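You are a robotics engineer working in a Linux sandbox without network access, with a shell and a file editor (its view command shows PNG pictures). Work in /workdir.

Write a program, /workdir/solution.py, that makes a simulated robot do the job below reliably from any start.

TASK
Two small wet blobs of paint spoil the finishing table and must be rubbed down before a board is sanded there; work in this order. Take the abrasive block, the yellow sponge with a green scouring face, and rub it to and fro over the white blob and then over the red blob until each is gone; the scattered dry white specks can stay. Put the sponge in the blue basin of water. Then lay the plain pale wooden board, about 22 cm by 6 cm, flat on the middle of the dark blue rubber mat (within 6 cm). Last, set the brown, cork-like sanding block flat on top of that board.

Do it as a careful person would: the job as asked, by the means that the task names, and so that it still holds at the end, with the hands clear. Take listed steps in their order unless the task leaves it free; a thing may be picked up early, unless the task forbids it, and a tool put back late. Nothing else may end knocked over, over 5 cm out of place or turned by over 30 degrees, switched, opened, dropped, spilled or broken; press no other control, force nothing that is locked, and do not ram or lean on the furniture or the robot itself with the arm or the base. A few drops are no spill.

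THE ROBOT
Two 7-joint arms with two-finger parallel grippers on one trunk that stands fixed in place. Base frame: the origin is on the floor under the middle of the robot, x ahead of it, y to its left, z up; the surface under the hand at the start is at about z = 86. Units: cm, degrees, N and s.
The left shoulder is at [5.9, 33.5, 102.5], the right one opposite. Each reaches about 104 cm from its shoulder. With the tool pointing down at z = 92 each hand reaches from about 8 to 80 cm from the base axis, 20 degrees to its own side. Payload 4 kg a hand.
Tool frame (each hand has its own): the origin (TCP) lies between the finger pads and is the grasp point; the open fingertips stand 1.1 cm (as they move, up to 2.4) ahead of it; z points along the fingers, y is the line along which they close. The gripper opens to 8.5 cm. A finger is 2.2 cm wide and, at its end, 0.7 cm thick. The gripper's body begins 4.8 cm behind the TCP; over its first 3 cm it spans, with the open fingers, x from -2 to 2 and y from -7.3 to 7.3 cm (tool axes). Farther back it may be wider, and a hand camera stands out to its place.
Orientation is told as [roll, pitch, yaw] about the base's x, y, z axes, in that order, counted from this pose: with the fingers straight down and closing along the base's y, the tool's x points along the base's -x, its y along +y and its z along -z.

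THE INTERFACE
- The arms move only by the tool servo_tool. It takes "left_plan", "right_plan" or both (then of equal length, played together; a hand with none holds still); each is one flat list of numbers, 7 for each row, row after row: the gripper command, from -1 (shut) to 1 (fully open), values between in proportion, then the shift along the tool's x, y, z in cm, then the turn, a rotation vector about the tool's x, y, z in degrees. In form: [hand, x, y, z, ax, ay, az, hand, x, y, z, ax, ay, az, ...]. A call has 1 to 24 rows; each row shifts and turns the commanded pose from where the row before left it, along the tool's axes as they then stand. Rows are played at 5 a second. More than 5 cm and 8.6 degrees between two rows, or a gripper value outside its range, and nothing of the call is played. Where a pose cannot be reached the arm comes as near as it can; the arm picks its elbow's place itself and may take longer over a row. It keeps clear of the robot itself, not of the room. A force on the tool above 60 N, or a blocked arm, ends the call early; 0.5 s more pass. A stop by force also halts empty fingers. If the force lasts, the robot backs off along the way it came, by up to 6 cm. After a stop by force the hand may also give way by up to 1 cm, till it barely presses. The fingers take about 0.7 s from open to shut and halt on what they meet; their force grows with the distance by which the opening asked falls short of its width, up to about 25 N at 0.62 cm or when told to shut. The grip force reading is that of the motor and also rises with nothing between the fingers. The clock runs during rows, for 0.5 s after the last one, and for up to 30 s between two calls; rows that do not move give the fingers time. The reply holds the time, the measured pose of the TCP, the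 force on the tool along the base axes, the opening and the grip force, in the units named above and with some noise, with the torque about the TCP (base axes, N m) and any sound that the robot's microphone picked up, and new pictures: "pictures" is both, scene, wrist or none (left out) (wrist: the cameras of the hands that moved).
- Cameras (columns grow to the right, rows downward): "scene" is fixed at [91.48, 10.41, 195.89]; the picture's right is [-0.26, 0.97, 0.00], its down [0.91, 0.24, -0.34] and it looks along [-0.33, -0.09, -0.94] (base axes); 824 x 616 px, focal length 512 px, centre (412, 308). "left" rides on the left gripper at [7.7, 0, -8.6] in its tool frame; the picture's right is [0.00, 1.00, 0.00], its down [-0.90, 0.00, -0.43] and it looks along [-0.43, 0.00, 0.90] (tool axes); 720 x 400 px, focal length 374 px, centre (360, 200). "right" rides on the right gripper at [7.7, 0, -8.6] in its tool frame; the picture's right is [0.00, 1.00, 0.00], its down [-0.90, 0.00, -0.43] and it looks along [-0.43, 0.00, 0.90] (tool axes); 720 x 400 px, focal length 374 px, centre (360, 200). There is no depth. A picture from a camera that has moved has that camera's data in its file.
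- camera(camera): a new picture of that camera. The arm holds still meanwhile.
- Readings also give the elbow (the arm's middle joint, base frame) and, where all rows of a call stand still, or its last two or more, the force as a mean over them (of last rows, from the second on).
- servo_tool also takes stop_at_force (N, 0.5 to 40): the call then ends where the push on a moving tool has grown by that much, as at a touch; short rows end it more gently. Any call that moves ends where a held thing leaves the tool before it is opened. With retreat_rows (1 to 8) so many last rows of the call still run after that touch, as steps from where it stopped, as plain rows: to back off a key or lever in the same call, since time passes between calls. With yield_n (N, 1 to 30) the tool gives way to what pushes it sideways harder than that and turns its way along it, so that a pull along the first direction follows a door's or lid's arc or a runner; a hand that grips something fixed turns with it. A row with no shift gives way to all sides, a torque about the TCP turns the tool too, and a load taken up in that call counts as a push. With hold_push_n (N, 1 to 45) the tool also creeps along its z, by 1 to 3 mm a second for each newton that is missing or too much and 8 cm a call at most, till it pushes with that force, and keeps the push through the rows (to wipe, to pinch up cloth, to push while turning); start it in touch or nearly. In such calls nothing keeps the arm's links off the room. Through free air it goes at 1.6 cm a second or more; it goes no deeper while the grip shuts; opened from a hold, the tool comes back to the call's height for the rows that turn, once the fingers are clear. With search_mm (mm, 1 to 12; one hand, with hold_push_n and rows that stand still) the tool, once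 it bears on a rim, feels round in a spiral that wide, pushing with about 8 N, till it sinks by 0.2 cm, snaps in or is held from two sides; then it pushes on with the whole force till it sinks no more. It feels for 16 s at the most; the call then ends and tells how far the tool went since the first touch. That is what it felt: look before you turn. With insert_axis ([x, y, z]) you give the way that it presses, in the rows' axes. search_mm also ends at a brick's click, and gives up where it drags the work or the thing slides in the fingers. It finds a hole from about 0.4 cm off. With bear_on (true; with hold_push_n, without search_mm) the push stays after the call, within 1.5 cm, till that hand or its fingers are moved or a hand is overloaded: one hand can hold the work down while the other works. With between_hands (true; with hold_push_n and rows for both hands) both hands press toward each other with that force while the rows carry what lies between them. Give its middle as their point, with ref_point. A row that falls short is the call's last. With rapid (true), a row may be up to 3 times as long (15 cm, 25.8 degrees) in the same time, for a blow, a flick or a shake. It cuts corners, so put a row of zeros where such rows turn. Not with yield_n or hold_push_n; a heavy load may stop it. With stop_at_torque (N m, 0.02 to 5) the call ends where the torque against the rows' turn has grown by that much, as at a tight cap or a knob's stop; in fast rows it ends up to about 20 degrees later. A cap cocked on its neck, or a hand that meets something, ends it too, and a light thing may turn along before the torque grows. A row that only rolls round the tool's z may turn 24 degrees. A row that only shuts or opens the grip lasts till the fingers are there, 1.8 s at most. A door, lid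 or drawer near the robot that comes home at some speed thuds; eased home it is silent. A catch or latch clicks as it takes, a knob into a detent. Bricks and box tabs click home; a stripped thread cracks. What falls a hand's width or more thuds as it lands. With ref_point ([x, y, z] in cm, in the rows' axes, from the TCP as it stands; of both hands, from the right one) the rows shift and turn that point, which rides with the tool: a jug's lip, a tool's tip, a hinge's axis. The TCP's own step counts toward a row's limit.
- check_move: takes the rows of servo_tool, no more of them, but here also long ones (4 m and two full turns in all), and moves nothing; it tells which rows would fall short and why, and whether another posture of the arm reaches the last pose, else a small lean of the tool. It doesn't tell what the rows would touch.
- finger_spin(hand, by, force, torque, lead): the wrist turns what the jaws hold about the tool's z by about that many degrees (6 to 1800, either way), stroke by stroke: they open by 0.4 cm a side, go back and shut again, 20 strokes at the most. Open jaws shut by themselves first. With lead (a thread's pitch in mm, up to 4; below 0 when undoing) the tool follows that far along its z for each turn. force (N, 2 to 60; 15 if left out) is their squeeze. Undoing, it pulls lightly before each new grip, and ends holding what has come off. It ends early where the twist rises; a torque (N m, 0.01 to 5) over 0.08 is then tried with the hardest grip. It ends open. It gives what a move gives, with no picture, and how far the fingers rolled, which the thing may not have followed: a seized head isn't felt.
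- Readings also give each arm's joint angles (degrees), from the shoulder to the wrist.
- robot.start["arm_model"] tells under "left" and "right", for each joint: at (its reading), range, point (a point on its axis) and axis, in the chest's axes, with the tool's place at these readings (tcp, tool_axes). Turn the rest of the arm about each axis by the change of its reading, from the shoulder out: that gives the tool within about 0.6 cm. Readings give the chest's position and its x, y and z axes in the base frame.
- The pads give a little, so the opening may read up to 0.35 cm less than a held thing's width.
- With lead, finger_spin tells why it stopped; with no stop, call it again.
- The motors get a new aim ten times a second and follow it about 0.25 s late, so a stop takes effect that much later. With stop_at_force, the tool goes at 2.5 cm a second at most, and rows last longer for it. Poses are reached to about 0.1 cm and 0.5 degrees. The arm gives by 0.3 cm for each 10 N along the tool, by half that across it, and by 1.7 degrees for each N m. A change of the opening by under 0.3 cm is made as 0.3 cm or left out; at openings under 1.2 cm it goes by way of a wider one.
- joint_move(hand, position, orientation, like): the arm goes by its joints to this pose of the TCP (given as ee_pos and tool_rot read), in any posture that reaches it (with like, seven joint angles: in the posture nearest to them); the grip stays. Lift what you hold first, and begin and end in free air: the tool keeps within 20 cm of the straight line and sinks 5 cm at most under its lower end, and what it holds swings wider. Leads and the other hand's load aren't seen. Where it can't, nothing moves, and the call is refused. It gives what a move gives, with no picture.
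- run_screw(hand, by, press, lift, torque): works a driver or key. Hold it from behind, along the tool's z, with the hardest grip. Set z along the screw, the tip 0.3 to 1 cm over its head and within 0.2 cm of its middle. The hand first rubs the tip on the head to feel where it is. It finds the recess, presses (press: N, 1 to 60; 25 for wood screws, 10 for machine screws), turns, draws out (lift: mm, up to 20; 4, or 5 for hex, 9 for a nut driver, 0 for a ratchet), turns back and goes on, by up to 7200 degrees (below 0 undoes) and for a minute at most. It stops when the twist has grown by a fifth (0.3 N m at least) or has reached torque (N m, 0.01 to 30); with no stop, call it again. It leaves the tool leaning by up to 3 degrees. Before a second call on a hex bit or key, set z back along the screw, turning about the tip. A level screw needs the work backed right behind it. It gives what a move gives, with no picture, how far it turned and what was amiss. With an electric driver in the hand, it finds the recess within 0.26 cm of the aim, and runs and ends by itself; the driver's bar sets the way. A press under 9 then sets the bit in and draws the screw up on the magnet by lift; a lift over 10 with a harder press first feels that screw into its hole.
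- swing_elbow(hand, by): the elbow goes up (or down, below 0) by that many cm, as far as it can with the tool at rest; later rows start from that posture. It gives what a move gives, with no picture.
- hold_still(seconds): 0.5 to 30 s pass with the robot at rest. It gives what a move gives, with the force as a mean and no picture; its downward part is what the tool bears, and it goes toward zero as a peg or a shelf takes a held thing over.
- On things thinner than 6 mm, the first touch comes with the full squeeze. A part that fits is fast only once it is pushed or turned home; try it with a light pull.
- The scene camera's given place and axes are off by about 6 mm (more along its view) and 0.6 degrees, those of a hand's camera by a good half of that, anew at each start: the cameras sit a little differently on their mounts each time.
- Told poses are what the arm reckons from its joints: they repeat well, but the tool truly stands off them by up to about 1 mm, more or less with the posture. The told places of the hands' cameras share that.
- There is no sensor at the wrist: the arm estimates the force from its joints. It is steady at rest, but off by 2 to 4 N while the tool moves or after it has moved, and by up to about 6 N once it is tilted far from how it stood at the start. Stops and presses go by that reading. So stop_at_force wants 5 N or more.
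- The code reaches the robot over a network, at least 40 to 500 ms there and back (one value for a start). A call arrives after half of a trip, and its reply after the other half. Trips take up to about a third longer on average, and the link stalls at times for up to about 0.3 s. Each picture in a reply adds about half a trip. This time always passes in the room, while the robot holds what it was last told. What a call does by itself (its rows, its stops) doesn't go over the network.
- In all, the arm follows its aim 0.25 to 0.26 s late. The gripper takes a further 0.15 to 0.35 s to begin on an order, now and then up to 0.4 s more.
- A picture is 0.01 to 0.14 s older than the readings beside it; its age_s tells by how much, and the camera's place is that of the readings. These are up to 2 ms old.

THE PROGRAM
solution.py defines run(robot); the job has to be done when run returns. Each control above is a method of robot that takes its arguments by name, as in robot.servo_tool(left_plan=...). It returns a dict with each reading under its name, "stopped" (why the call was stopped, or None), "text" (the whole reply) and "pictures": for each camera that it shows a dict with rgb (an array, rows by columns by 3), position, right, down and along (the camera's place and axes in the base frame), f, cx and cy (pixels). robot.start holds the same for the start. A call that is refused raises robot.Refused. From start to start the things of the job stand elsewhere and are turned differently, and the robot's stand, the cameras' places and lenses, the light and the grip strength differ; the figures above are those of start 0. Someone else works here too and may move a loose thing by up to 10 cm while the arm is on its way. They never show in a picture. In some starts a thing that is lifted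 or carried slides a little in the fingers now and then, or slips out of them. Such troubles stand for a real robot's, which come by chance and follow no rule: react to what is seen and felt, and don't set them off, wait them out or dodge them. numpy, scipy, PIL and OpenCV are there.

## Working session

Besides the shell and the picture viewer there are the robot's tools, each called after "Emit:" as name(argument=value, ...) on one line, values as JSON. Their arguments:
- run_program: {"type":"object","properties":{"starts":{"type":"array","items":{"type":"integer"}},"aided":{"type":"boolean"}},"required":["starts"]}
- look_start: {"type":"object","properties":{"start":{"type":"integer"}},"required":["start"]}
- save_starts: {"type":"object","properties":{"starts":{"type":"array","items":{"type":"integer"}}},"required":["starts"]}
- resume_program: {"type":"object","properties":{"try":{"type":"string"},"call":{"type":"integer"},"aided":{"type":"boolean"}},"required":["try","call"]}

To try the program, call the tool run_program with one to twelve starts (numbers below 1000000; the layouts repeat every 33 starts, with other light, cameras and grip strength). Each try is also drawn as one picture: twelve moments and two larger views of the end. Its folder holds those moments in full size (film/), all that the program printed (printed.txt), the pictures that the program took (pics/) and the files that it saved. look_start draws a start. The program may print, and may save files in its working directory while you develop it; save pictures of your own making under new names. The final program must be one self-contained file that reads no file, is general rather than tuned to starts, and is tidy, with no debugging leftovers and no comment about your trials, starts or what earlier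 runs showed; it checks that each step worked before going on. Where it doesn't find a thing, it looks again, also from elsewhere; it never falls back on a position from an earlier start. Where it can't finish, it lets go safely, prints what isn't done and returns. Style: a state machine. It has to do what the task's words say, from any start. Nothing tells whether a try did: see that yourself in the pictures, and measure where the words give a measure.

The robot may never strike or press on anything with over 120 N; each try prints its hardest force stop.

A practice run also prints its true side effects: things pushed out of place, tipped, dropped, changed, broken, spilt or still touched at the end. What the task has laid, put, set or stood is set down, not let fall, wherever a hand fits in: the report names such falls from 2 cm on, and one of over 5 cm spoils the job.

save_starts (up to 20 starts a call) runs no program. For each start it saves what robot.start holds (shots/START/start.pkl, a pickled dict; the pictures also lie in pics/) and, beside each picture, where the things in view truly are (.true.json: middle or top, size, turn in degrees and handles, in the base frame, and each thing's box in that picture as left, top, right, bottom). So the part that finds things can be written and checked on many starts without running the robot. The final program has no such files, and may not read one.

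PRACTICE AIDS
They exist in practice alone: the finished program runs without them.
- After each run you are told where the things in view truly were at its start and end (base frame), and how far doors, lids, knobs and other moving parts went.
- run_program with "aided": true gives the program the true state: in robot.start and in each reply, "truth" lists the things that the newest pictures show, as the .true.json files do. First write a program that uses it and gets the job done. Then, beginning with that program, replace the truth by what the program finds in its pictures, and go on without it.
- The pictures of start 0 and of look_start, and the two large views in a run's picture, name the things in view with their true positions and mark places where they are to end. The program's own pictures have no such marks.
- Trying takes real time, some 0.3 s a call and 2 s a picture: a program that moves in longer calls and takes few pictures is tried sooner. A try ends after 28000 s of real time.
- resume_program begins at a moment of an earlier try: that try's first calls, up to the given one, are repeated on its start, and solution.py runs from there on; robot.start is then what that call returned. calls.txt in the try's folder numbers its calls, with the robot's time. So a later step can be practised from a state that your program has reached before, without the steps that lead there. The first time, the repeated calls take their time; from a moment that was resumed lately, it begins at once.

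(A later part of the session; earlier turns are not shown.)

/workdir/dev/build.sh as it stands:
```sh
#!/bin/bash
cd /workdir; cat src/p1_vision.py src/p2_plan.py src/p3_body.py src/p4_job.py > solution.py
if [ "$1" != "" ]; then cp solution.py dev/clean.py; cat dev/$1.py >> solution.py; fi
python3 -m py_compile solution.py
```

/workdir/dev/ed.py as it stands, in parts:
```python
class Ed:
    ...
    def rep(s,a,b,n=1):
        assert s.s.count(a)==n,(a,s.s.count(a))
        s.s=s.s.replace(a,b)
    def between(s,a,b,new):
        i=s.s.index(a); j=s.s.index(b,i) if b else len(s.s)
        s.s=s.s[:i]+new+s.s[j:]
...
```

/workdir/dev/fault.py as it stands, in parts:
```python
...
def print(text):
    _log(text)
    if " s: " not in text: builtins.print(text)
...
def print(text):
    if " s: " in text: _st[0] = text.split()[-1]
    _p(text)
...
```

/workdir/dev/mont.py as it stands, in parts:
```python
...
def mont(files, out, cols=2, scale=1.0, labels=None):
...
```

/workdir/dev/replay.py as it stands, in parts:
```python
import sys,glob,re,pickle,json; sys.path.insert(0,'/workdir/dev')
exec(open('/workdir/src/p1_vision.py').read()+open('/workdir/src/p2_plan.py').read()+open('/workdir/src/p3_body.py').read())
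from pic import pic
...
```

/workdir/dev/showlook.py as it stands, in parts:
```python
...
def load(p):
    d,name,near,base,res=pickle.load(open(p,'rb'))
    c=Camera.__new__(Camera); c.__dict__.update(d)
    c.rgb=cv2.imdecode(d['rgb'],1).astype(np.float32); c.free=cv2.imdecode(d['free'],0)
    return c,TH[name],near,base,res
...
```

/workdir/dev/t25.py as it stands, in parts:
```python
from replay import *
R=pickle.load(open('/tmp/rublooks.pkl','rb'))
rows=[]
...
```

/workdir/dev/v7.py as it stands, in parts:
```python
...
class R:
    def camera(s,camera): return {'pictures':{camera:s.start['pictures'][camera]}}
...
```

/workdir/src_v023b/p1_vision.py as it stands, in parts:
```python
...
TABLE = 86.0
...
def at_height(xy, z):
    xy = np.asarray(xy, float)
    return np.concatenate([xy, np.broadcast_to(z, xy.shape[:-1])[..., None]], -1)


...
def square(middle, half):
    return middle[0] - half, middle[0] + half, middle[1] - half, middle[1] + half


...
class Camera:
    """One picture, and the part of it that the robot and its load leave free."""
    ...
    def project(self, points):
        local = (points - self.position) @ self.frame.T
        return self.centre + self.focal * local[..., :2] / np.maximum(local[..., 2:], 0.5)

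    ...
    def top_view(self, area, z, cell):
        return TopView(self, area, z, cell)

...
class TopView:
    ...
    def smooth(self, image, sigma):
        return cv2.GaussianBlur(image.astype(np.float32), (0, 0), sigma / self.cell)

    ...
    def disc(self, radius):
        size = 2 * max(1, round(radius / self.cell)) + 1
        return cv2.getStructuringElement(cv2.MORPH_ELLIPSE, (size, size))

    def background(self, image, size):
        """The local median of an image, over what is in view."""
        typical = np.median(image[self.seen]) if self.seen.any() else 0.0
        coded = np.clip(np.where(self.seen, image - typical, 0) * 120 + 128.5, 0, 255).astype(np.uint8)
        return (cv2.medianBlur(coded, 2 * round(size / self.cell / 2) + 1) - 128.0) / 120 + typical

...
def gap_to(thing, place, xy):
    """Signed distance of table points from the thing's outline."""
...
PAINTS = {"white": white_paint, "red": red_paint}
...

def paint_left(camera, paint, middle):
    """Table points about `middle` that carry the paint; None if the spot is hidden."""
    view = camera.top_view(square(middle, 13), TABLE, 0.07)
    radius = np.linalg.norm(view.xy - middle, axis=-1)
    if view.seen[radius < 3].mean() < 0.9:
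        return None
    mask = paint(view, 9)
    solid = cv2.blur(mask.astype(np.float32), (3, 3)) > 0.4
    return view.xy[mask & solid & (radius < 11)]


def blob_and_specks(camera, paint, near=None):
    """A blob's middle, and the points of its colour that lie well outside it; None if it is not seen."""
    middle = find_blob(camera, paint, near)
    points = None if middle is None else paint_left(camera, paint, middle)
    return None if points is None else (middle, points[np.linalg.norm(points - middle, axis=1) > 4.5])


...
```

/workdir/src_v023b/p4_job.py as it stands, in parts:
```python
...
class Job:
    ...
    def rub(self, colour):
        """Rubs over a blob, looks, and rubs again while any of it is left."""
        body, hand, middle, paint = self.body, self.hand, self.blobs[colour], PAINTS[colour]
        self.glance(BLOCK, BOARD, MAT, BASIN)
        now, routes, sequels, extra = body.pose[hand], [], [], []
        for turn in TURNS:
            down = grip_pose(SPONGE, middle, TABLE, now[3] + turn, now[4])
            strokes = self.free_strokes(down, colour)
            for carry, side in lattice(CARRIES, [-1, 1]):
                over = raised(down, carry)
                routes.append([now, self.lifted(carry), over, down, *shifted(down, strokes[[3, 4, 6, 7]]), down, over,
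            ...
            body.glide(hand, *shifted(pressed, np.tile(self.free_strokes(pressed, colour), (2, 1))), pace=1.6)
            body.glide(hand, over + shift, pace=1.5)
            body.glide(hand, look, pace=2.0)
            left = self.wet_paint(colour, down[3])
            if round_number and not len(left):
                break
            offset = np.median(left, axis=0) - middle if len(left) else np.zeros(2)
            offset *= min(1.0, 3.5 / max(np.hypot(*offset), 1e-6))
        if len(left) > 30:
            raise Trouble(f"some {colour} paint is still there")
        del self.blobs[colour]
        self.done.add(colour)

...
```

View /workdir/view/a.png

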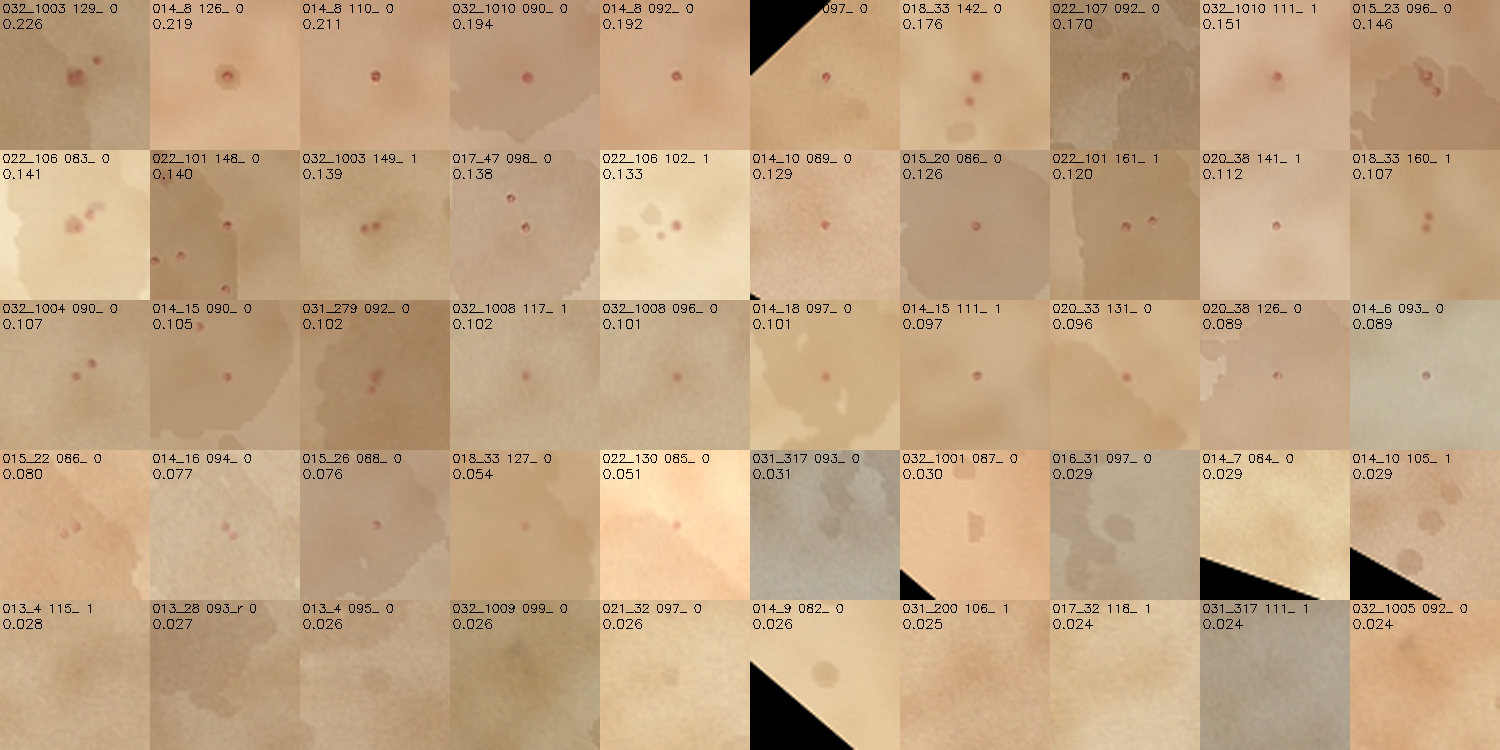

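View /workdir/view/b.png

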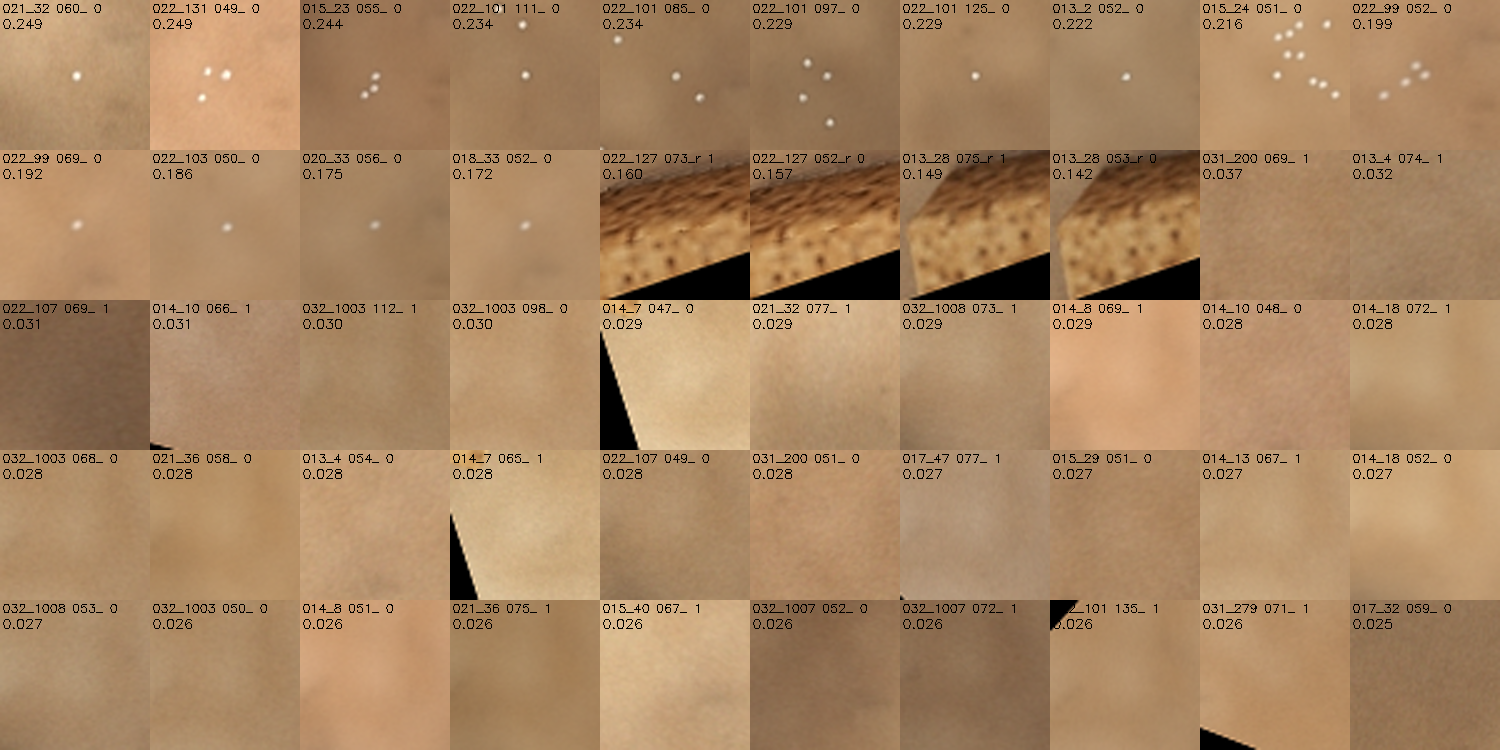

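```bash
cd /workdir && python3 - <<'E'
import sys; sys.path.insert(0,'dev')
from ed import Ed
with Ed('p1_vision.py') as e:
    e.between("def paint_left(","def blob_and_specks",'''def droplets(view, paint):
    """Where pin-head drops of the paint stand out from what is right about them."""
    light, red, blue = (view.smooth(image - view.background(image, 1.2), 0.07)
                        for image in (view.light, view.red, view.blue))
    if paint is white_paint:
        return np.minimum(blue - red, light) > 0.09
    return np.minimum(red, 1.3 * (red + blue)) > 0.05


def paint_left(camera, paint, middle):
    """Table points about `middle` that carry the paint; None if the spot is hidden."""
    view = camera.top_view(square(middle, 13), TABLE, 0.07)
    radius = np.linalg.norm(view.xy - middle, axis=-1)
    if view.seen[radius < 3].mean() < 0.9:
        return None
    patches = cv2.morphologyEx(paint(view, 9).astype(np.uint8), cv2.MORPH_OPEN, view.disc(0.2)) > 0
    in_view = cv2.erode(view.seen.astype(np.uint8), view.disc(0.8)) > 0
    return view.xy[(patches | droplets(view, paint)) & in_view & (radius < 11)]


''')
with Ed('p4_job.py') as e:
    e.rep("body, hand, middle, paint = self.body, self.hand, self.blobs[colour], PAINTS[colour]","body, hand, middle = self.body, self.hand, self.blobs[colour]")
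    e.rep("if len(left) > 30:","if len(left) > 80:")
E
dev/build.sh; cat > dev/t26.py <<'E'
from replay import *
R=pickle.load(open('/tmp/rublooks.pkl','rb')); out=[]; ims=[]
for p,k,last,m,heading,d in R:
    c=Camera.__new__(Camera); c.__dict__.update(d); c.rgb=c.rgb.astype(np.float32)
    class TR: length,width,corner=21,11,2
    P=paint_left(c,PAINTS[k],m); P=P[gap_to(TR,[*m,heading],P)<0]
    if len(P):
        out.append(f'{p[5:].replace("start","").replace("/pics/"," ")[:-8]} {k[0]}{int(last)} n{len(P)} r{np.linalg.norm(P-m,axis=1).max():.0f}')
        if np.linalg.norm(P-m,axis=1).max()>5:
            im=c.rgb.astype(np.uint8)[...,::-1].copy()
            for q in c.project(at_height(P,TABLE)): cv2.circle(im,(int(q[0]),int(q[1])),2,(255,0,0),-1)
            cv2.putText(im,out[-1],(5,20),0,0.7,(255,255,255),2); ims.append(im)
print('; '.join(out)); mont(ims[:20],'view/a.png',4,0.5)
E
python3 dev/t26.py; python3 - <<'E'
import sys; sys.path.insert(0,'dev')
from replay import *
ims=[cv2.imread(f'runs/032_start1005/pics/{n}.png') for n in '157_right 159_right'.split()]+[cv2.imread(f'runs/032_start1005/pics/{n}.png')[100:500,50:770] for n in '153_scene 160_scene 164_scene'.split()]
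mont(ims,'view/b.png',2,1.0)
E
```

```text
013_2 052_ w0 n11 r1; 013_28 053_r w0 n77 r11; 013_28 075_r w1 n68 r11; 014_10 089_ r0 n15 r7; 014_15 090_ r0 n23 r2; 014_15 111_ r1 n11 r4; 014_16 094_ r0 n18 r1; 014_18 097_ r0 n13 r1; 014_6 093_ r0 n9 r2; 014_8 092_ r0 n22 r1; 014_8 110_ r0 n25 r1; 014_8 126_ r0 n33 r1; 015_20 086_ r0 n18 r1; 015_22 086_ r0 n12 r1; 015_23 055_ w0 n39 r1; 015_23 096_ r0 n46 r2; 015_24 051_ w0 n103 r1; 015_26 088_ r0 n8 r1; 017_47 098_ r0 n31 r1; 018_33 052_ w0 n9 r3; 018_33 127_ r0 n1 r1; 018_33 142_ r0 n44 r3; 018_33 160_ r1 n32 r3; 020_33 056_ w0 n11 r1; 020_33 131_ r0 n12 r2; 020_38 126_ r0 n10 r1; 020_38 141_ r1 n12 r1; 021_32 060_ w0 n15 r1; 022_101 085_ w0 n93 r3; 022_101 097_ w0 n62 r3; 022_101 111_ w0 n35 r3; 022_101 125_ w0 n10 r2; 022_101 148_ r0 n136 r3; 022_101 161_ r1 n34 r3; 022_103 050_ w0 n12 r1; 022_106 083_ r0 n74 r8; 022_106 102_ r1 n18 r1; 022_107 092_ r0 n17 r3; 022_127 052_r w0 n64 r11; 022_127 073_r w1 n69 r11; 022_130 085_ r0 n1 r2; 022_131 049_ w0 n32 r1; 022_99 052_ w0 n47 r1; 022_99 069_ w0 n14 r4; 031_279 092_ r0 n33 r1; 032_1003 129_ r0 n111 r9; 032_1003 149_ r1 n67 r9; 032_1004 090_ r0 n23 r1; 032_1007 097_ r0 n17 r8; 032_1008 096_ r0 n18 r1; 032_1008 117_ r1 n15 r1; 032_1010 090_ r0 n30 r1; 032_1010 111_ r1 n24 r0
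```

View /workdir/view/a.png

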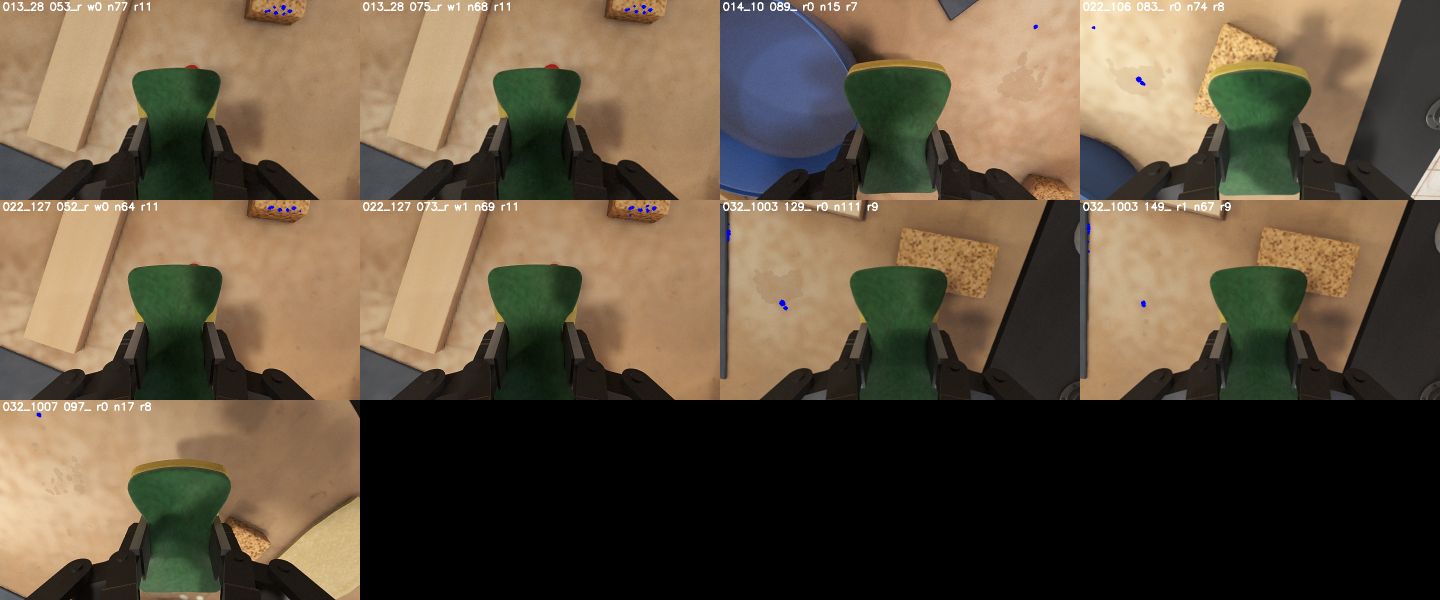

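View /workdir/view/b.png

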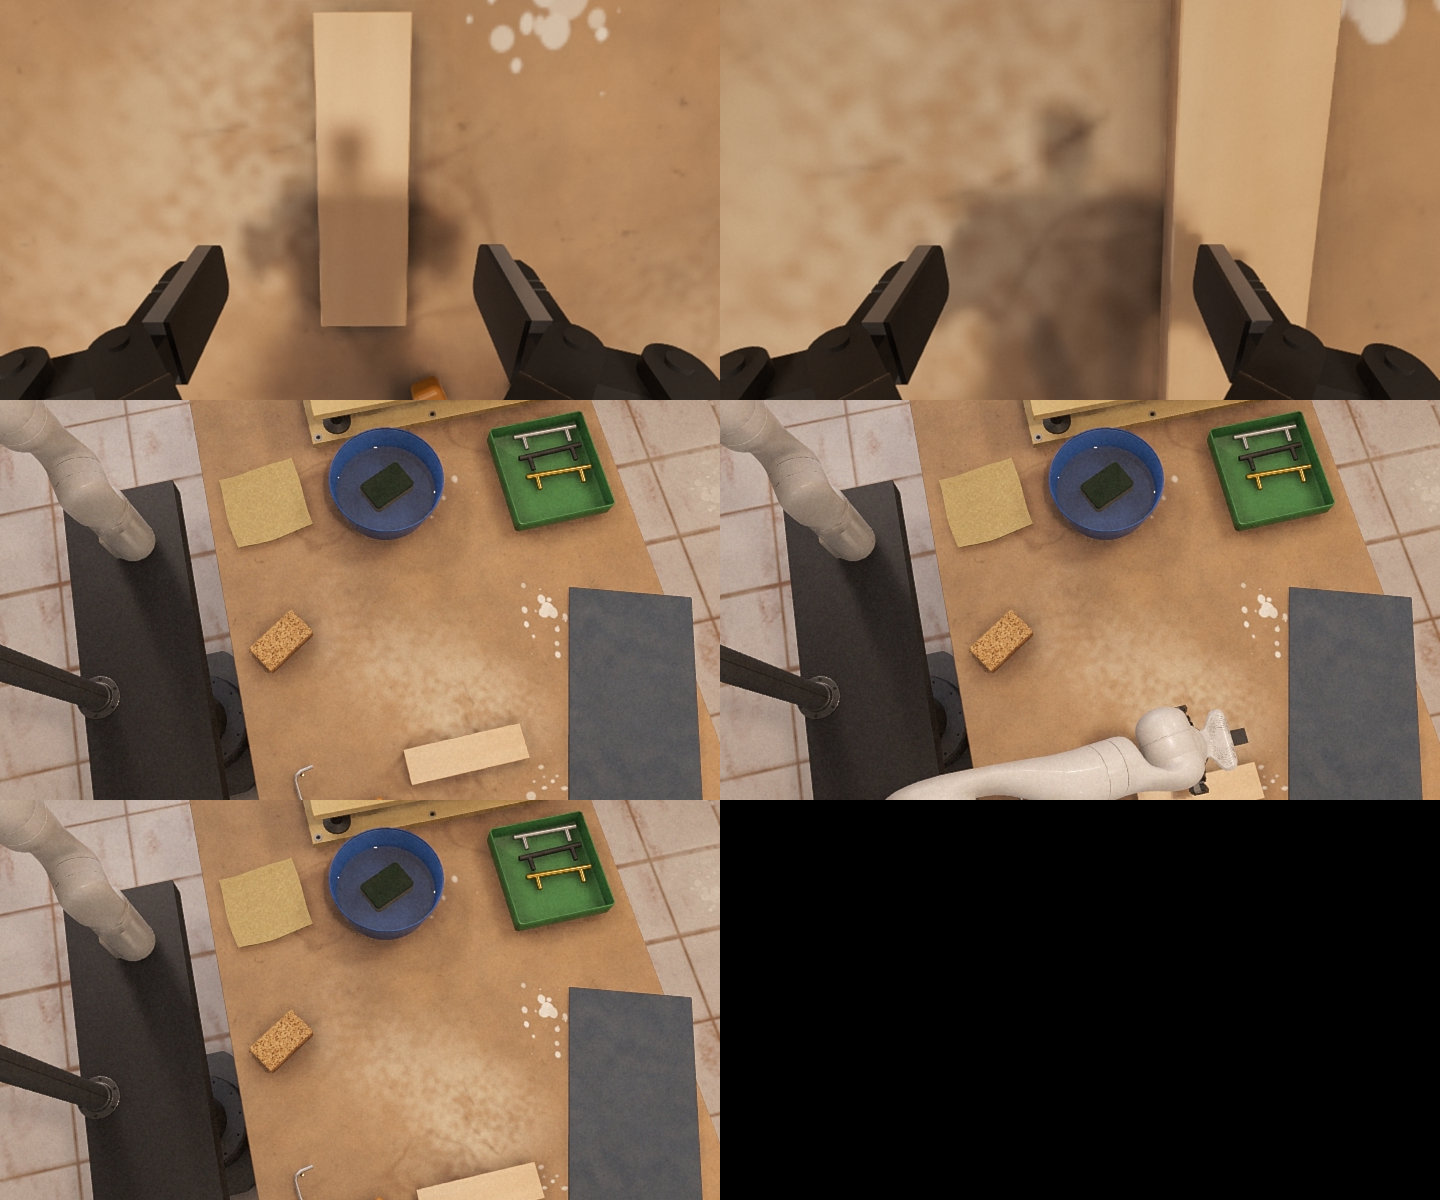

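```bash
cd /workdir && dev/build.sh && awk 'length>120' solution.py | wc -l; md5sum solution.py; cp -r src src_v033
```

```text
0
98bafd5ed3068df80229043155947830  solution.py
```

Emit:
run_program(starts=[1003,1010,1012,1013,1014,1015,1016,1017,1018,1019,1020,1021])

```text
start 1003: the program ran to its end; ended at 459 s after 191 calls; force stops 0; side effects: none; picture: runs/033_start1003/film.png
truly, at the start (base frame, cm): grout sponge middle [37.7, -4.4, 87.6]; water basin middle [66.6, 24.9, 90.0], turned -102.0 degrees; maple offcut middle [57.0, -27.0, 86.9], turned 180.0 degrees; sanding mat middle [82.5, -9.5, 86.2], turned 1.0 degrees; sanding block middle [35.4, -21.0, 87.5], turned 3.0 degrees; tack cloth middle [36.8, 24.6, 86.3], its own corners [[44.0, 33.5, 86.4], [28.4, 31.8, 86.3], [29.8, 16.2, 86.3], [45.4, 17.9, 86.4]], 100% lying open; caulking gun trigger middle [42.5, -45.4, 87.8], turned to -0.0 degrees (shut 0.0, open 20.0)
truly, at the end (base frame, cm): grout sponge middle [66.3, 25.4, 88.0]; water basin middle [66.6, 24.9, 90.0], turned -102.0 degrees; maple offcut middle [82.7, -9.4, 87.3], turned -166.0 degrees; sanding mat middle [82.5, -9.5, 86.2], turned 1.0 degrees; sanding block middle [83.4, -9.6, 89.8], turned 14.0 degrees; caulking gun middle [41.3, -51.3, 88.1], turned 10.0 degrees; caulking gun trigger middle [42.5, -45.4, 87.8], turned to -0.0 degrees (shut 0.0, open 20.0); tack cloth middle [36.8, 24.6, 86.3], its own corners [[44.0, 33.5, 86.4], [28.4, 31.8, 86.3], [29.8, 16.2, 86.3], [45.4, 17.9, 86.4]], 100% lying open
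truly, parts that move: caulking gun trigger turns from 0 (shut) to 20 (open) degrees: -0 at the start, -0 to -0 on the way, -0 at the end; plinth frame turns from -1 (shut) to 1 (open) degrees: -1 at the start, -1 to -1 on the way, -1 at the end
0 s: find_blobs
27 s: take_sponge
59 s: rub_white
137 s: rub_red
251 s: dunk_sponge
273 s: check_sponge
277 s: take_board
  trouble: a finger met something above the table
311 s: take_board
346 s: lay_board
359 s: check_board
364 s: take_block
393 s: stop_over
404 s: check_board
408 s: take_block
438 s: set_block
454 s: check_block
The job is done.

start 1010: the program ran to its end; ended at 364 s after 140 calls; force stops 0; side effects: none; picture: runs/033_start1010/film.png
truly, at the start (base frame, cm): grout sponge middle [32.9, 11.3, 87.6]; water basin middle [55.6, 26.5, 90.0], turned 113.0 degrees; maple offcut middle [52.0, -22.0, 86.9], turned 180.0 degrees; sanding mat middle [90.9, -14.1, 86.2], turned 106.0 degrees; sanding block middle [35.2, -13.1, 87.5], turned 98.0 degrees; tack cloth middle [31.8, 29.6, 86.3], its own corners [[39.0, 38.6, 86.4], [23.4, 36.9, 86.3], [24.8, 21.2, 86.3], [40.4, 22.9, 86.4]], 100% lying open; caulking gun trigger middle [37.5, -40.4, 87.8], turned to -0.0 degrees (shut 0.0, open 20.0); caulking gun middle [36.3, -46.3, 88.1], turned 10.0 degrees
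truly, at the end (base frame, cm): grout sponge middle [55.4, 26.7, 88.0]; water basin middle [55.6, 26.5, 90.0], turned 113.0 degrees; maple offcut middle [91.7, -15.0, 87.3], turned -151.0 degrees; sanding mat middle [90.9, -14.1, 86.2], turned 106.0 degrees; sanding block middle [92.8, -15.5, 89.8], turned 29.0 degrees; caulking gun middle [36.3, -46.3, 88.1], turned 10.0 degrees; caulking gun trigger middle [37.5, -40.4, 87.8], turned to -0.0 degrees (shut 0.0, open 20.0); tack cloth middle [31.8, 29.6, 86.3], its own corners [[39.0, 38.6, 86.4], [23.4, 36.9, 86.3], [24.8, 21.2, 86.3], [40.4, 22.9, 86.4]], 100% lying open; nozzle cap middle [34.9, -69.9, 88.8], turned 10.0 degrees
truly, parts that move: caulking gun trigger turns from 0 (shut) to 20 (open) degrees: -0 at the start, -0 to -0 on the way, -0 at the end; plinth frame turns from -1 (shut) to 1 (open) degrees: -1 at the start, -1 to -1 on the way, -1 at the end
0 s: find_blobs
26 s: take_sponge
58 s: rub_white
136 s: rub_red
221 s: dunk_sponge
240 s: check_sponge
246 s: take_board
281 s: lay_board
295 s: check_board
308 s: take_block
341 s: set_block
359 s: check_block
The job is done.

start 1012: the program ran to its end; ended at 386 s after 141 calls; force stops 0; side effects: none; picture: runs/033_start1012/film.png
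truly, at the start (base frame, cm): grout sponge middle [26.0, 11.2, 87.6]; water basin middle [62.3, 24.8, 90.0], turned -78.0 degrees; maple offcut middle [52.0, -22.0, 86.9], turned 180.0 degrees; sanding mat middle [81.7, -23.2, 86.2], turned 101.0 degrees; sanding block middle [25.4, -13.5, 87.5], turned 45.0 degrees; tack cloth middle [31.8, 29.6, 86.3], its own corners [[39.0, 38.6, 86.4], [23.4, 36.9, 86.3], [24.8, 21.2, 86.3], [40.4, 22.9, 86.4]], 100% lying open; caulking gun trigger middle [37.5, -40.4, 87.8], turned to -0.0 degrees (shut 0.0, open 20.0)
truly, at the end (base frame, cm): grout sponge middle [61.9, 25.3, 88.0]; water basin middle [62.3, 24.8, 90.0], turned -78.0 degrees; maple offcut middle [82.0, -23.6, 87.3], turned 135.0 degrees; sanding mat middle [81.7, -23.2, 86.2], turned 101.0 degrees; sanding block middle [82.5, -23.6, 89.8], turned 135.0 degrees; caulking gun middle [36.3, -46.3, 88.1], turned 10.0 degrees; caulking gun trigger middle [37.5, -40.4, 87.8], turned to -0.0 degrees (shut 0.0, open 20.0); tack cloth middle [31.8, 29.6, 86.3], its own corners [[39.0, 38.6, 86.4], [23.4, 36.9, 86.3], [24.8, 21.2, 86.3], [40.4, 22.9, 86.4]], 100% lying open; nozzle cap middle [34.9, -69.9, 88.8], turned 10.0 degrees
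truly, parts that move: caulking gun trigger turns from 0 (shut) to 20 (open) degrees: -0 at the start, -0 to -0 on the way, -0 at the end; plinth frame turns from -1 (shut) to 1 (open) degrees: -1 at the start, -1 to -1 on the way, -1 at the end; leveling leg screw turns from -432 (shut) to 432 (open) degrees: -360 at the start, -360 to -360 on the way, -360 at the end
0 s: find_blobs
26 s: take_sponge
62 s: rub_white
144 s: rub_red
234 s: dunk_sponge
255 s: check_sponge
260 s: take_board
298 s: lay_board
313 s: check_board
320 s: take_block
355 s: set_block
378 s: check_block
The job is done.

start 1013: the program ran to its end; ended at 344 s after 140 calls; force stops 0; side effects: none; picture: runs/033_start1013/film.png
truly, at the start (base frame, cm): grout sponge middle [25.8, 13.8, 87.6]; water basin middle [54.3, 30.9, 90.0], turned 77.0 degrees; maple offcut middle [52.0, -17.0, 86.9], turned 180.0 degrees; sanding mat middle [80.6, -9.2, 86.2], turned 100.0 degrees; sanding block middle [26.3, 0.9, 87.5], turned -69.0 degrees; tack cloth middle [31.8, 34.6, 86.3], its own corners [[39.0, 43.6, 86.4], [23.4, 41.9, 86.3], [24.8, 26.2, 86.3], [40.4, 27.9, 86.4]], 100% lying open; caulking gun trigger middle [37.5, -35.4, 87.8], turned to -0.0 degrees (shut 0.0, open 20.0)
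truly, at the end (base frame, cm): grout sponge middle [53.1, 30.8, 88.0]; water basin middle [54.3, 30.9, 90.0], turned 77.0 degrees; maple offcut middle [80.2, -9.5, 87.3], turned -165.0 degrees; sanding mat middle [80.6, -9.2, 86.2], turned 100.0 degrees; sanding block middle [80.8, -9.1, 89.8], turned -165.0 degrees; caulking gun middle [36.3, -41.3, 88.1], turned 10.0 degrees; caulking gun trigger middle [37.5, -35.4, 87.8], turned to -0.0 degrees (shut 0.0, open 20.0); tack cloth middle [31.8, 34.6, 86.3], its own corners [[39.0, 43.6, 86.4], [23.4, 41.9, 86.3], [24.8, 26.2, 86.3], [40.4, 27.9, 86.4]], 100% lying open; nozzle cap middle [34.9, -64.9, 88.8], turned 10.0 degrees
truly, parts that move: caulking gun trigger turns from 0 (shut) to 20 (open) degrees: -0 at the start, -0 to -0 on the way, -0 at the end; plinth frame turns from -1 (shut) to 1 (open) degrees: -1 at the start, -1 to -1 on the way, -1 at the end
0 s: find_blobs
26 s: take_sponge
58 s: rub_white
136 s: rub_red
214 s: dunk_sponge
232 s: check_sponge
237 s: take_board
274 s: lay_board
286 s: check_board
291 s: take_block
321 s: set_block
339 s: check_block
The job is done.

start 1014: the program ran to its end; ended at 369 s after 143 calls; force stops 0; side effects: none; picture: runs/033_start1014/film.png
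truly, at the start (base frame, cm): grout sponge middle [30.0, 5.1, 87.6]; water basin middle [63.2, 23.3, 90.0], turned -121.0 degrees; maple offcut middle [69.7, -8.3, 86.9], turned 84.0 degrees; sanding mat middle [96.1, -22.6, 86.2], turned 81.0 degrees; sanding block middle [35.5, -11.0, 87.5], turned -81.0 degrees; tack cloth middle [36.8, 24.6, 86.3], its own corners [[44.0, 33.5, 86.4], [28.4, 31.8, 86.3], [29.8, 16.2, 86.3], [45.4, 17.9, 86.4]], 100% lying open; caulking gun trigger middle [42.5, -45.4, 87.8], turned to -0.0 degrees (shut 0.0, open 20.0); caulking gun middle [41.3, -51.3, 88.1], turned 10.0 degrees
truly, at the end (base frame, cm): grout sponge middle [62.9, 23.3, 88.0]; water basin middle [63.2, 23.3, 90.0], turned -121.0 degrees; maple offcut middle [95.8, -22.8, 87.3], turned 24.0 degrees; sanding mat middle [96.1, -22.6, 86.2], turned 81.0 degrees; sanding block middle [96.0, -22.2, 89.8], turned -155.0 degrees; caulking gun middle [41.3, -51.3, 88.1], turned 10.0 degrees; caulking gun trigger middle [42.5, -45.4, 87.8], turned to -0.0 degrees (shut 0.0, open 20.0); tack cloth middle [36.8, 24.6, 86.3], its own corners [[44.0, 33.5, 86.4], [28.4, 31.8, 86.3], [29.8, 16.2, 86.3], [45.4, 17.9, 86.4]], 100% lying open
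truly, parts that move: caulking gun trigger turns from 0 (shut) to 20 (open) degrees: -0 at the start, -0 to -0 on the way, -0 at the end; plinth frame turns from -1 (shut) to 1 (open) degrees: -1 at the start, -1 to -1 on the way, -1 at the end
0 s: find_blobs
30 s: take_sponge
64 s: rub_white
150 s: rub_red
228 s: dunk_sponge
249 s: check_sponge
256 s: take_board
291 s: lay_board
306 s: check_board
312 s: take_block
344 s: set_block
363 s: check_block
The job is done.

start 1015: the program ran to its end; ended at 406 s after 169 calls; force stops 0; side effects: none; picture: runs/033_start1015/film.png
truly, at the start (base frame, cm): grout sponge middle [29.4, 10.3, 87.6]; water basin middle [62.1, 33.9, 90.0], turned -29.0 degrees; maple offcut middle [67.4, -26.1, 86.9], turned -81.0 degrees; sanding mat middle [92.2, -17.2, 86.2], turned 94.0 degrees; sanding block middle [33.8, -2.7, 87.5], turned 15.0 degrees; caulking gun trigger middle [42.5, -35.4, 87.8], turned to -0.0 degrees (shut 0.0, open 20.0); caulking gun middle [41.3, -41.3, 88.1], turned 10.0 degrees; tack cloth middle [36.8, 34.6, 86.3], its own corners [[44.0, 43.5, 86.4], [28.4, 41.8, 86.3], [29.8, 26.2, 86.3], [45.4, 27.9, 86.4]], 100% lying open
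truly, at the end (base frame, cm): grout sponge middle [62.7, 33.6, 88.0]; water basin middle [62.1, 33.9, 90.0], turned -29.0 degrees; maple offcut middle [91.6, -16.7, 87.3], turned -6.0 degrees; sanding mat middle [92.2, -17.2, 86.2], turned 94.0 degrees; sanding block middle [91.7, -16.6, 89.8], turned -6.0 degrees; caulking gun middle [41.3, -41.3, 88.1], turned 10.0 degrees; caulking gun trigger middle [42.5, -35.4, 87.8], turned to -0.0 degrees (shut 0.0, open 20.0); tack cloth middle [36.8, 34.6, 86.3], its own corners [[44.0, 43.5, 86.4], [28.4, 41.8, 86.3], [29.8, 26.2, 86.3], [45.4, 27.9, 86.4]], 100% lying open; nozzle cap middle [39.9, -64.9, 88.8], turned 10.0 degrees
truly, parts that move: caulking gun trigger turns from 0 (shut) to 20 (open) degrees: -0 at the start, -0 to -0 on the way, -0 at the end; plinth frame turns from -1 (shut) to 1 (open) degrees: -1 at the start, -1 to -1 on the way, -1 at the end
0 s: find_blobs
26 s: take_sponge
56 s: rub_white
138 s: rub_red
220 s: dunk_sponge
238 s: check_sponge
242 s: take_board
285 s: lay_board
299 s: check_board
305 s: take_block
335 s: stop_over
348 s: check_board
354 s: take_block
385 s: set_block
401 s: check_block
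The job is done.

start 1016: the program ran to its end; ended at 383 s after 145 calls; force stops 0; side effects: none; picture: runs/033_start1016/film.png
truly, at the start (base frame, cm): grout sponge middle [34.4, 7.7, 87.6]; water basin middle [62.9, 28.9, 90.0], turned -41.0 degrees; maple offcut middle [57.0, -22.0, 86.9], turned 180.0 degrees; sanding mat middle [88.9, -19.5, 86.2], turned 83.0 degrees; sanding block middle [35.5, -7.5, 87.5], turned 98.0 degrees; caulking gun trigger middle [42.5, -40.4, 87.8], turned to -0.0 degrees (shut 0.0, open 20.0); tack cloth middle [36.8, 29.6, 86.3], its own corners [[44.0, 38.5, 86.4], [28.4, 36.8, 86.3], [29.8, 21.2, 86.3], [45.4, 22.9, 86.4]], 100% lying open; caulking gun middle [41.3, -46.3, 88.1], turned 10.0 degrees
truly, at the end (base frame, cm): grout sponge middle [62.6, 29.4, 88.0]; water basin middle [62.9, 28.9, 90.0], turned -41.0 degrees; maple offcut middle [88.9, -19.8, 87.3], turned -165.0 degrees; sanding mat middle [88.9, -19.5, 86.2], turned 83.0 degrees; sanding block middle [88.9, -19.9, 89.8], turned 16.0 degrees; caulking gun middle [41.3, -46.3, 88.1], turned 10.0 degrees; caulking gun trigger middle [42.5, -40.4, 87.8], turned to -0.0 degrees (shut 0.0, open 20.0); tack cloth middle [36.8, 29.6, 86.3], its own corners [[44.0, 38.5, 86.4], [28.4, 36.8, 86.3], [29.8, 21.2, 86.3], [45.4, 22.9, 86.4]], 100% lying open; nozzle cap middle [39.9, -69.9, 88.8], turned 10.0 degrees
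truly, parts that move: caulking gun trigger turns from 0 (shut) to 20 (open) degrees: -0 at the start, -0 to -0 on the way, -0 at the end; plinth frame turns from -1 (shut) to 1 (open) degrees: -1 at the start, -1 to -1 on the way, -1 at the end
0 s: find_blobs
28 s: take_sponge
62 s: rub_white
140 s: rub_red
220 s: dunk_sponge
240 s: check_sponge
245 s: take_board
  trouble: the board has been moved
270 s: take_board
306 s: lay_board
319 s: check_board
324 s: take_block
357 s: set_block
378 s: check_block
The job is done.

start 1017: the program ran to its end; ended at 423 s after 181 calls; force stops 0; side effects: none; picture: runs/033_start1017/film.png
truly, at the start (base frame, cm): grout sponge middle [41.7, -9.6, 87.6]; water basin middle [58.0, 27.2, 90.0], turned 177.0 degrees; maple offcut middle [59.8, -29.8, 86.9], turned -98.0 degrees; sanding mat middle [86.8, -17.9, 86.2], turned -81.0 degrees; sanding block middle [29.8, -3.1, 87.5], turned 111.0 degrees; tack cloth middle [36.8, 29.6, 86.3], its own corners [[44.0, 38.5, 86.4], [28.4, 36.8, 86.3], [29.8, 21.2, 86.3], [45.4, 22.9, 86.4]], 100% lying open; caulking gun trigger middle [42.5, -40.4, 87.8], turned to -0.0 degrees (shut 0.0, open 20.0)
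truly, at the end (base frame, cm): grout sponge middle [57.1, 27.4, 88.0]; water basin middle [58.0, 27.2, 90.0], turned 177.0 degrees; maple offcut middle [87.1, -17.6, 87.3], turned -158.0 degrees; sanding mat middle [86.8, -17.9, 86.2], turned -81.0 degrees; sanding block middle [87.0, -17.3, 89.8], turned 21.0 degrees; caulking gun middle [41.3, -46.3, 88.1], turned 10.0 degrees; caulking gun trigger middle [42.5, -40.4, 87.8], turned to -0.0 degrees (shut 0.0, open 20.0); tack cloth middle [36.8, 29.6, 86.3], its own corners [[44.0, 38.5, 86.4], [28.4, 36.8, 86.3], [29.8, 21.2, 86.3], [45.4, 22.9, 86.4]], 100% lying open; nozzle cap middle [39.9, -69.9, 88.8], turned 10.0 degrees
truly, parts that move: caulking gun trigger turns from 0 (shut) to 20 (open) degrees: -0 at the start, -0 to -0 on the way, -0 at the end; plinth frame turns from -1 (shut) to 1 (open) degrees: -1 at the start, -1 to -1 on the way, -1 at the end; spray bottle trigger turns from 0 (shut) to 20 (open) degrees: -0 at the start, -0 to -0 on the way, -0 at the end
0 s: find_blobs
26 s: take_sponge
58 s: rub_white
134 s: rub_red
217 s: dunk_sponge
235 s: check_sponge
240 s: take_board
274 s: lay_board
287 s: check_board
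291 s: take_block
321 s: set_block
  trouble: the sanding block has left the hand
330 s: check_board
335 s: take_block
364 s: set_block
  trouble: the sanding block has left the hand
369 s: check_board
374 s: take_block
402 s: set_block
418 s: check_block
The job is done.

start 1018: the program ran to its end; ended at 406 s after 171 calls; force stops 0; side effects: none; picture: runs/033_start1018/film.png
truly, at the start (base frame, cm): grout sponge middle [82.5, -20.6, 87.6]; water basin middle [64.2, -33.5, 90.0], turned -4.0 degrees; maple offcut middle [73.0, 17.0, 86.9], turned 0.0 degrees; sanding mat middle [38.2, 23.5, 86.2], turned 176.0 degrees; sanding block middle [90.9, -2.8, 87.5], turned -169.0 degrees; plinth frame middle [55.0, -57.0, 95.9], turned to -1.0 degrees (shut -1.0, open 1.0); short nickel bar pull middle [32.8, -36.0, 86.9], turned -1.0 degrees; short black bar pull middle [32.9, -31.4, 86.9], turned 1.0 degrees; spray bottle trigger middle [26.3, 50.0, 108.5], turned to -0.0 degrees (shut 0.0, open 20.0); pull tray middle [35.0, -28.0, 88.0], turned 0.0 degrees; short brass bar pull middle [32.8, -26.5, 86.9], turned -3.0 degrees; spray bottle middle [30.0, 50.0, 99.5], turned 0.0 degrees
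truly, at the end (base frame, cm): grout sponge middle [64.1, -33.0, 88.0]; water basin middle [64.2, -33.5, 90.0], turned -4.0 degrees; maple offcut middle [38.2, 23.3, 87.3], turned 90.0 degrees; sanding mat middle [38.2, 23.5, 86.2], turned 176.0 degrees; sanding block middle [38.4, 23.6, 89.8], turned -90.0 degrees; spray bottle trigger middle [26.3, 50.0, 108.5], turned to -0.0 degrees (shut 0.0, open 20.0); spray bottle middle [30.0, 50.0, 99.5], turned 0.0 degrees; short nickel bar pull middle [32.8, -36.0, 86.9], turned -1.0 degrees; plinth frame middle [55.0, -57.0, 95.9], turned to -1.0 degrees (shut -1.0, open 1.0); short black bar pull middle [32.9, -31.4, 86.9], turned 1.0 degrees; pull tray middle [35.0, -28.0, 88.0], turned 0.0 degrees; short brass bar pull middle [32.8, -26.5, 86.9], turned -3.0 degrees; white countertop sample middle [28.6, 63.5, 87.0], turned 3.0 degrees; black countertop sample middle [40.1, 63.6, 87.0], turned 3.0 degrees; cedar shim middle [33.1, 71.7, 86.4], turned 0.0 degrees
truly, parts that move: plinth frame turns from -1 (shut) to 1 (open) degrees: -1 at the start, -1 to -1 on the way, -1 at the end; spray bottle trigger turns from 0 (shut) to 20 (open) degrees: -0 at the start, -0 to -0 on the way, -0 at the end; caulking gun trigger turns from 0 (shut) to 20 (open) degrees: -0 at the start, -0 to -0 on the way, -0 at the end
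0 s: find_blobs
31 s: take_sponge
64 s: rub_white
142 s: rub_red
226 s: dunk_sponge
246 s: check_sponge
252 s: take_board
287 s: lay_board
302 s: check_board
311 s: take_block
343 s: set_block
  trouble: the sanding block has left the hand
350 s: check_board
355 s: take_block
386 s: set_block
401 s: check_block
The job is done.

start 1019: the program ran to its end; ended at 499 s after 190 calls; force stops 0; side effects: none; picture: runs/033_start1019/film.png
truly, at the start (base frame, cm): grout sponge middle [32.8, 2.4, 87.6]; water basin middle [60.5, 22.1, 90.0], turned 115.0 degrees; maple offcut middle [52.0, -27.0, 86.9], turned 180.0 degrees; sanding mat middle [85.2, -19.5, 86.2], turned -93.0 degrees; sanding block middle [29.2, -7.4, 87.5], turned -4.0 degrees; tack cloth middle [31.8, 24.6, 86.3], its own corners [[39.0, 33.6, 86.4], [23.4, 31.9, 86.3], [24.8, 16.2, 86.3], [40.4, 17.9, 86.4]], 100% lying open; caulking gun trigger middle [37.5, -45.4, 87.8], turned to -0.0 degrees (shut 0.0, open 20.0); caulking gun middle [36.3, -51.3, 88.1], turned 10.0 degrees
truly, at the end (base frame, cm): grout sponge middle [60.1, 22.7, 88.0]; water basin middle [60.5, 22.1, 90.0], turned 115.0 degrees; maple offcut middle [85.0, -19.3, 87.3], turned -180.0 degrees; sanding mat middle [85.2, -19.5, 86.2], turned -93.0 degrees; sanding block middle [85.1, -19.3, 89.8], turned 0.0 degrees; caulking gun middle [36.3, -51.3, 88.1], turned 10.0 degrees; caulking gun trigger middle [37.5, -45.4, 87.8], turned to -0.0 degrees (shut 0.0, open 20.0); tack cloth middle [31.8, 24.6, 86.3], its own corners [[39.0, 33.6, 86.4], [23.4, 31.9, 86.3], [24.8, 16.2, 86.3], [40.4, 17.9, 86.4]], 100% lying open; nozzle cap middle [34.9, -74.9, 88.8], turned 10.0 degrees
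truly, parts that move: caulking gun trigger turns from 0 (shut) to 20 (open) degrees: -0 at the start, -0 to -0 on the way, -0 at the end; plinth frame turns from -1 (shut) to 1 (open) degrees: -1 at the start, -1 to -1 on the way, -1 at the end
0 s: find_blobs
28 s: take_sponge
62 s: rub_white
147 s: rub_red
308 s: dunk_sponge
327 s: check_sponge
333 s: take_board
372 s: lay_board
387 s: check_board
392 s: take_block
425 s: stop_over
438 s: check_board
444 s: take_block
476 s: set_block
494 s: check_block
The job is done.

start 1020: the program ran to its end; ended at 365 s after 139 calls; force stops 0; side effects: none; picture: runs/033_start1020/film.png
truly, at the start (base frame, cm): grout sponge middle [25.3, 8.8, 87.6]; water basin middle [62.8, 25.7, 90.0], turned 172.0 degrees; maple offcut middle [52.0, -22.0, 86.9], turned -180.0 degrees; sanding mat middle [86.5, -24.2, 86.2], turned 121.0 degrees; sanding block middle [32.9, -8.5, 87.5], turned 157.0 degrees; caulking gun trigger middle [37.5, -40.4, 87.8], turned to -0.0 degrees (shut 0.0, open 20.0); tack cloth middle [31.8, 29.7, 86.3], its own corners [[39.0, 38.6, 86.4], [23.3, 36.9, 86.3], [24.8, 21.2, 86.3], [40.4, 22.9, 86.4]], 100% lying open; caulking gun middle [36.3, -46.2, 88.1], turned 10.0 degrees
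truly, at the end (base frame, cm): grout sponge middle [62.3, 26.1, 88.0]; water basin middle [62.8, 25.7, 90.0], turned 172.0 degrees; maple offcut middle [86.6, -24.1, 87.3], turned -165.0 degrees; sanding mat middle [86.5, -24.2, 86.2], turned 121.0 degrees; sanding block middle [87.2, -24.0, 89.8], turned 15.0 degrees; caulking gun middle [36.3, -46.2, 88.1], turned 10.0 degrees; caulking gun trigger middle [37.5, -40.4, 87.8], turned to -0.0 degrees (shut 0.0, open 20.0); tack cloth middle [31.8, 29.7, 86.3], its own corners [[39.0, 38.6, 86.4], [23.3, 36.9, 86.3], [24.8, 21.2, 86.3], [40.4, 22.9, 86.4]], 100% lying open; nozzle cap middle [34.9, -69.9, 88.8], turned 10.0 degrees
truly, parts that move: caulking gun trigger turns from 0 (shut) to 20 (open) degrees: -0 at the start, -0 to -0 on the way, -0 at the end; plinth frame turns from -1 (shut) to 1 (open) degrees: -1 at the start, -1 to -1 on the way, -1 at the end; spray bottle trigger turns from 0 (shut) to 20 (open) degrees: -0 at the start, -0 to -0 on the way, -0 at the end
0 s: find_blobs
28 s: take_sponge
62 s: rub_white
143 s: rub_red
227 s: dunk_sponge
247 s: check_sponge
252 s: take_board
286 s: lay_board
302 s: check_board
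306 s: take_block
338 s: set_block
359 s: check_block
The job is done.

start 1021: the program ran to its end; ended at 406 s after 149 calls; force stops 0; side effects: none; picture: runs/033_start1021/film.png
truly, at the start (base frame, cm): grout sponge middle [33.9, 11.5, 87.6]; water basin middle [62.9, 31.6, 90.0], turned -27.0 degrees; maple offcut middle [57.9, -34.7, 86.9], turned 69.0 degrees; sanding mat middle [87.9, -11.7, 86.2], turned 95.0 degrees; sanding block middle [35.6, -8.5, 87.5], turned -67.0 degrees; tack cloth middle [31.8, 34.6, 86.3], its own corners [[39.0, 43.6, 86.4], [23.4, 41.9, 86.3], [24.8, 26.2, 86.3], [40.4, 27.9, 86.4]], 100% lying open; caulking gun trigger middle [37.5, -35.4, 87.8], turned to -0.0 degrees (shut 0.0, open 20.0); caulking gun middle [36.3, -41.3, 88.1], turned 10.0 degrees
truly, at the end (base frame, cm): grout sponge middle [62.9, 31.4, 88.0]; water basin middle [62.9, 31.6, 90.0], turned -27.0 degrees; maple offcut middle [88.2, -11.2, 87.3], turned 23.0 degrees; sanding mat middle [87.9, -11.7, 86.2], turned 95.0 degrees; sanding block middle [88.4, -11.5, 89.8], turned -156.0 degrees; caulking gun middle [36.3, -41.3, 88.1], turned 10.0 degrees; caulking gun trigger middle [37.5, -35.4, 87.8], turned to -0.0 degrees (shut 0.0, open 20.0); tack cloth middle [31.8, 34.6, 86.3], its own corners [[39.0, 43.6, 86.4], [23.4, 41.9, 86.3], [24.8, 26.2, 86.3], [40.4, 27.9, 86.4]], 100% lying open; nozzle cap middle [34.9, -64.9, 88.8], turned 10.0 degrees
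truly, parts that move: caulking gun trigger turns from 0 (shut) to 20 (open) degrees: -0 at the start, -0 to -0 on the way, -0 at the end; plinth frame turns from -1 (shut) to 1 (open) degrees: -1 at the start, -1 to -1 on the way, -1 at the end
0 s: find_blobs
26 s: take_sponge
63 s: rub_white
145 s: rub_red
229 s: dunk_sponge
250 s: check_sponge
255 s: take_board
  trouble: the board has been moved
283 s: take_board
323 s: lay_board
340 s: check_board
346 s: take_block
379 s: set_block
400 s: check_block
The job is done.
```

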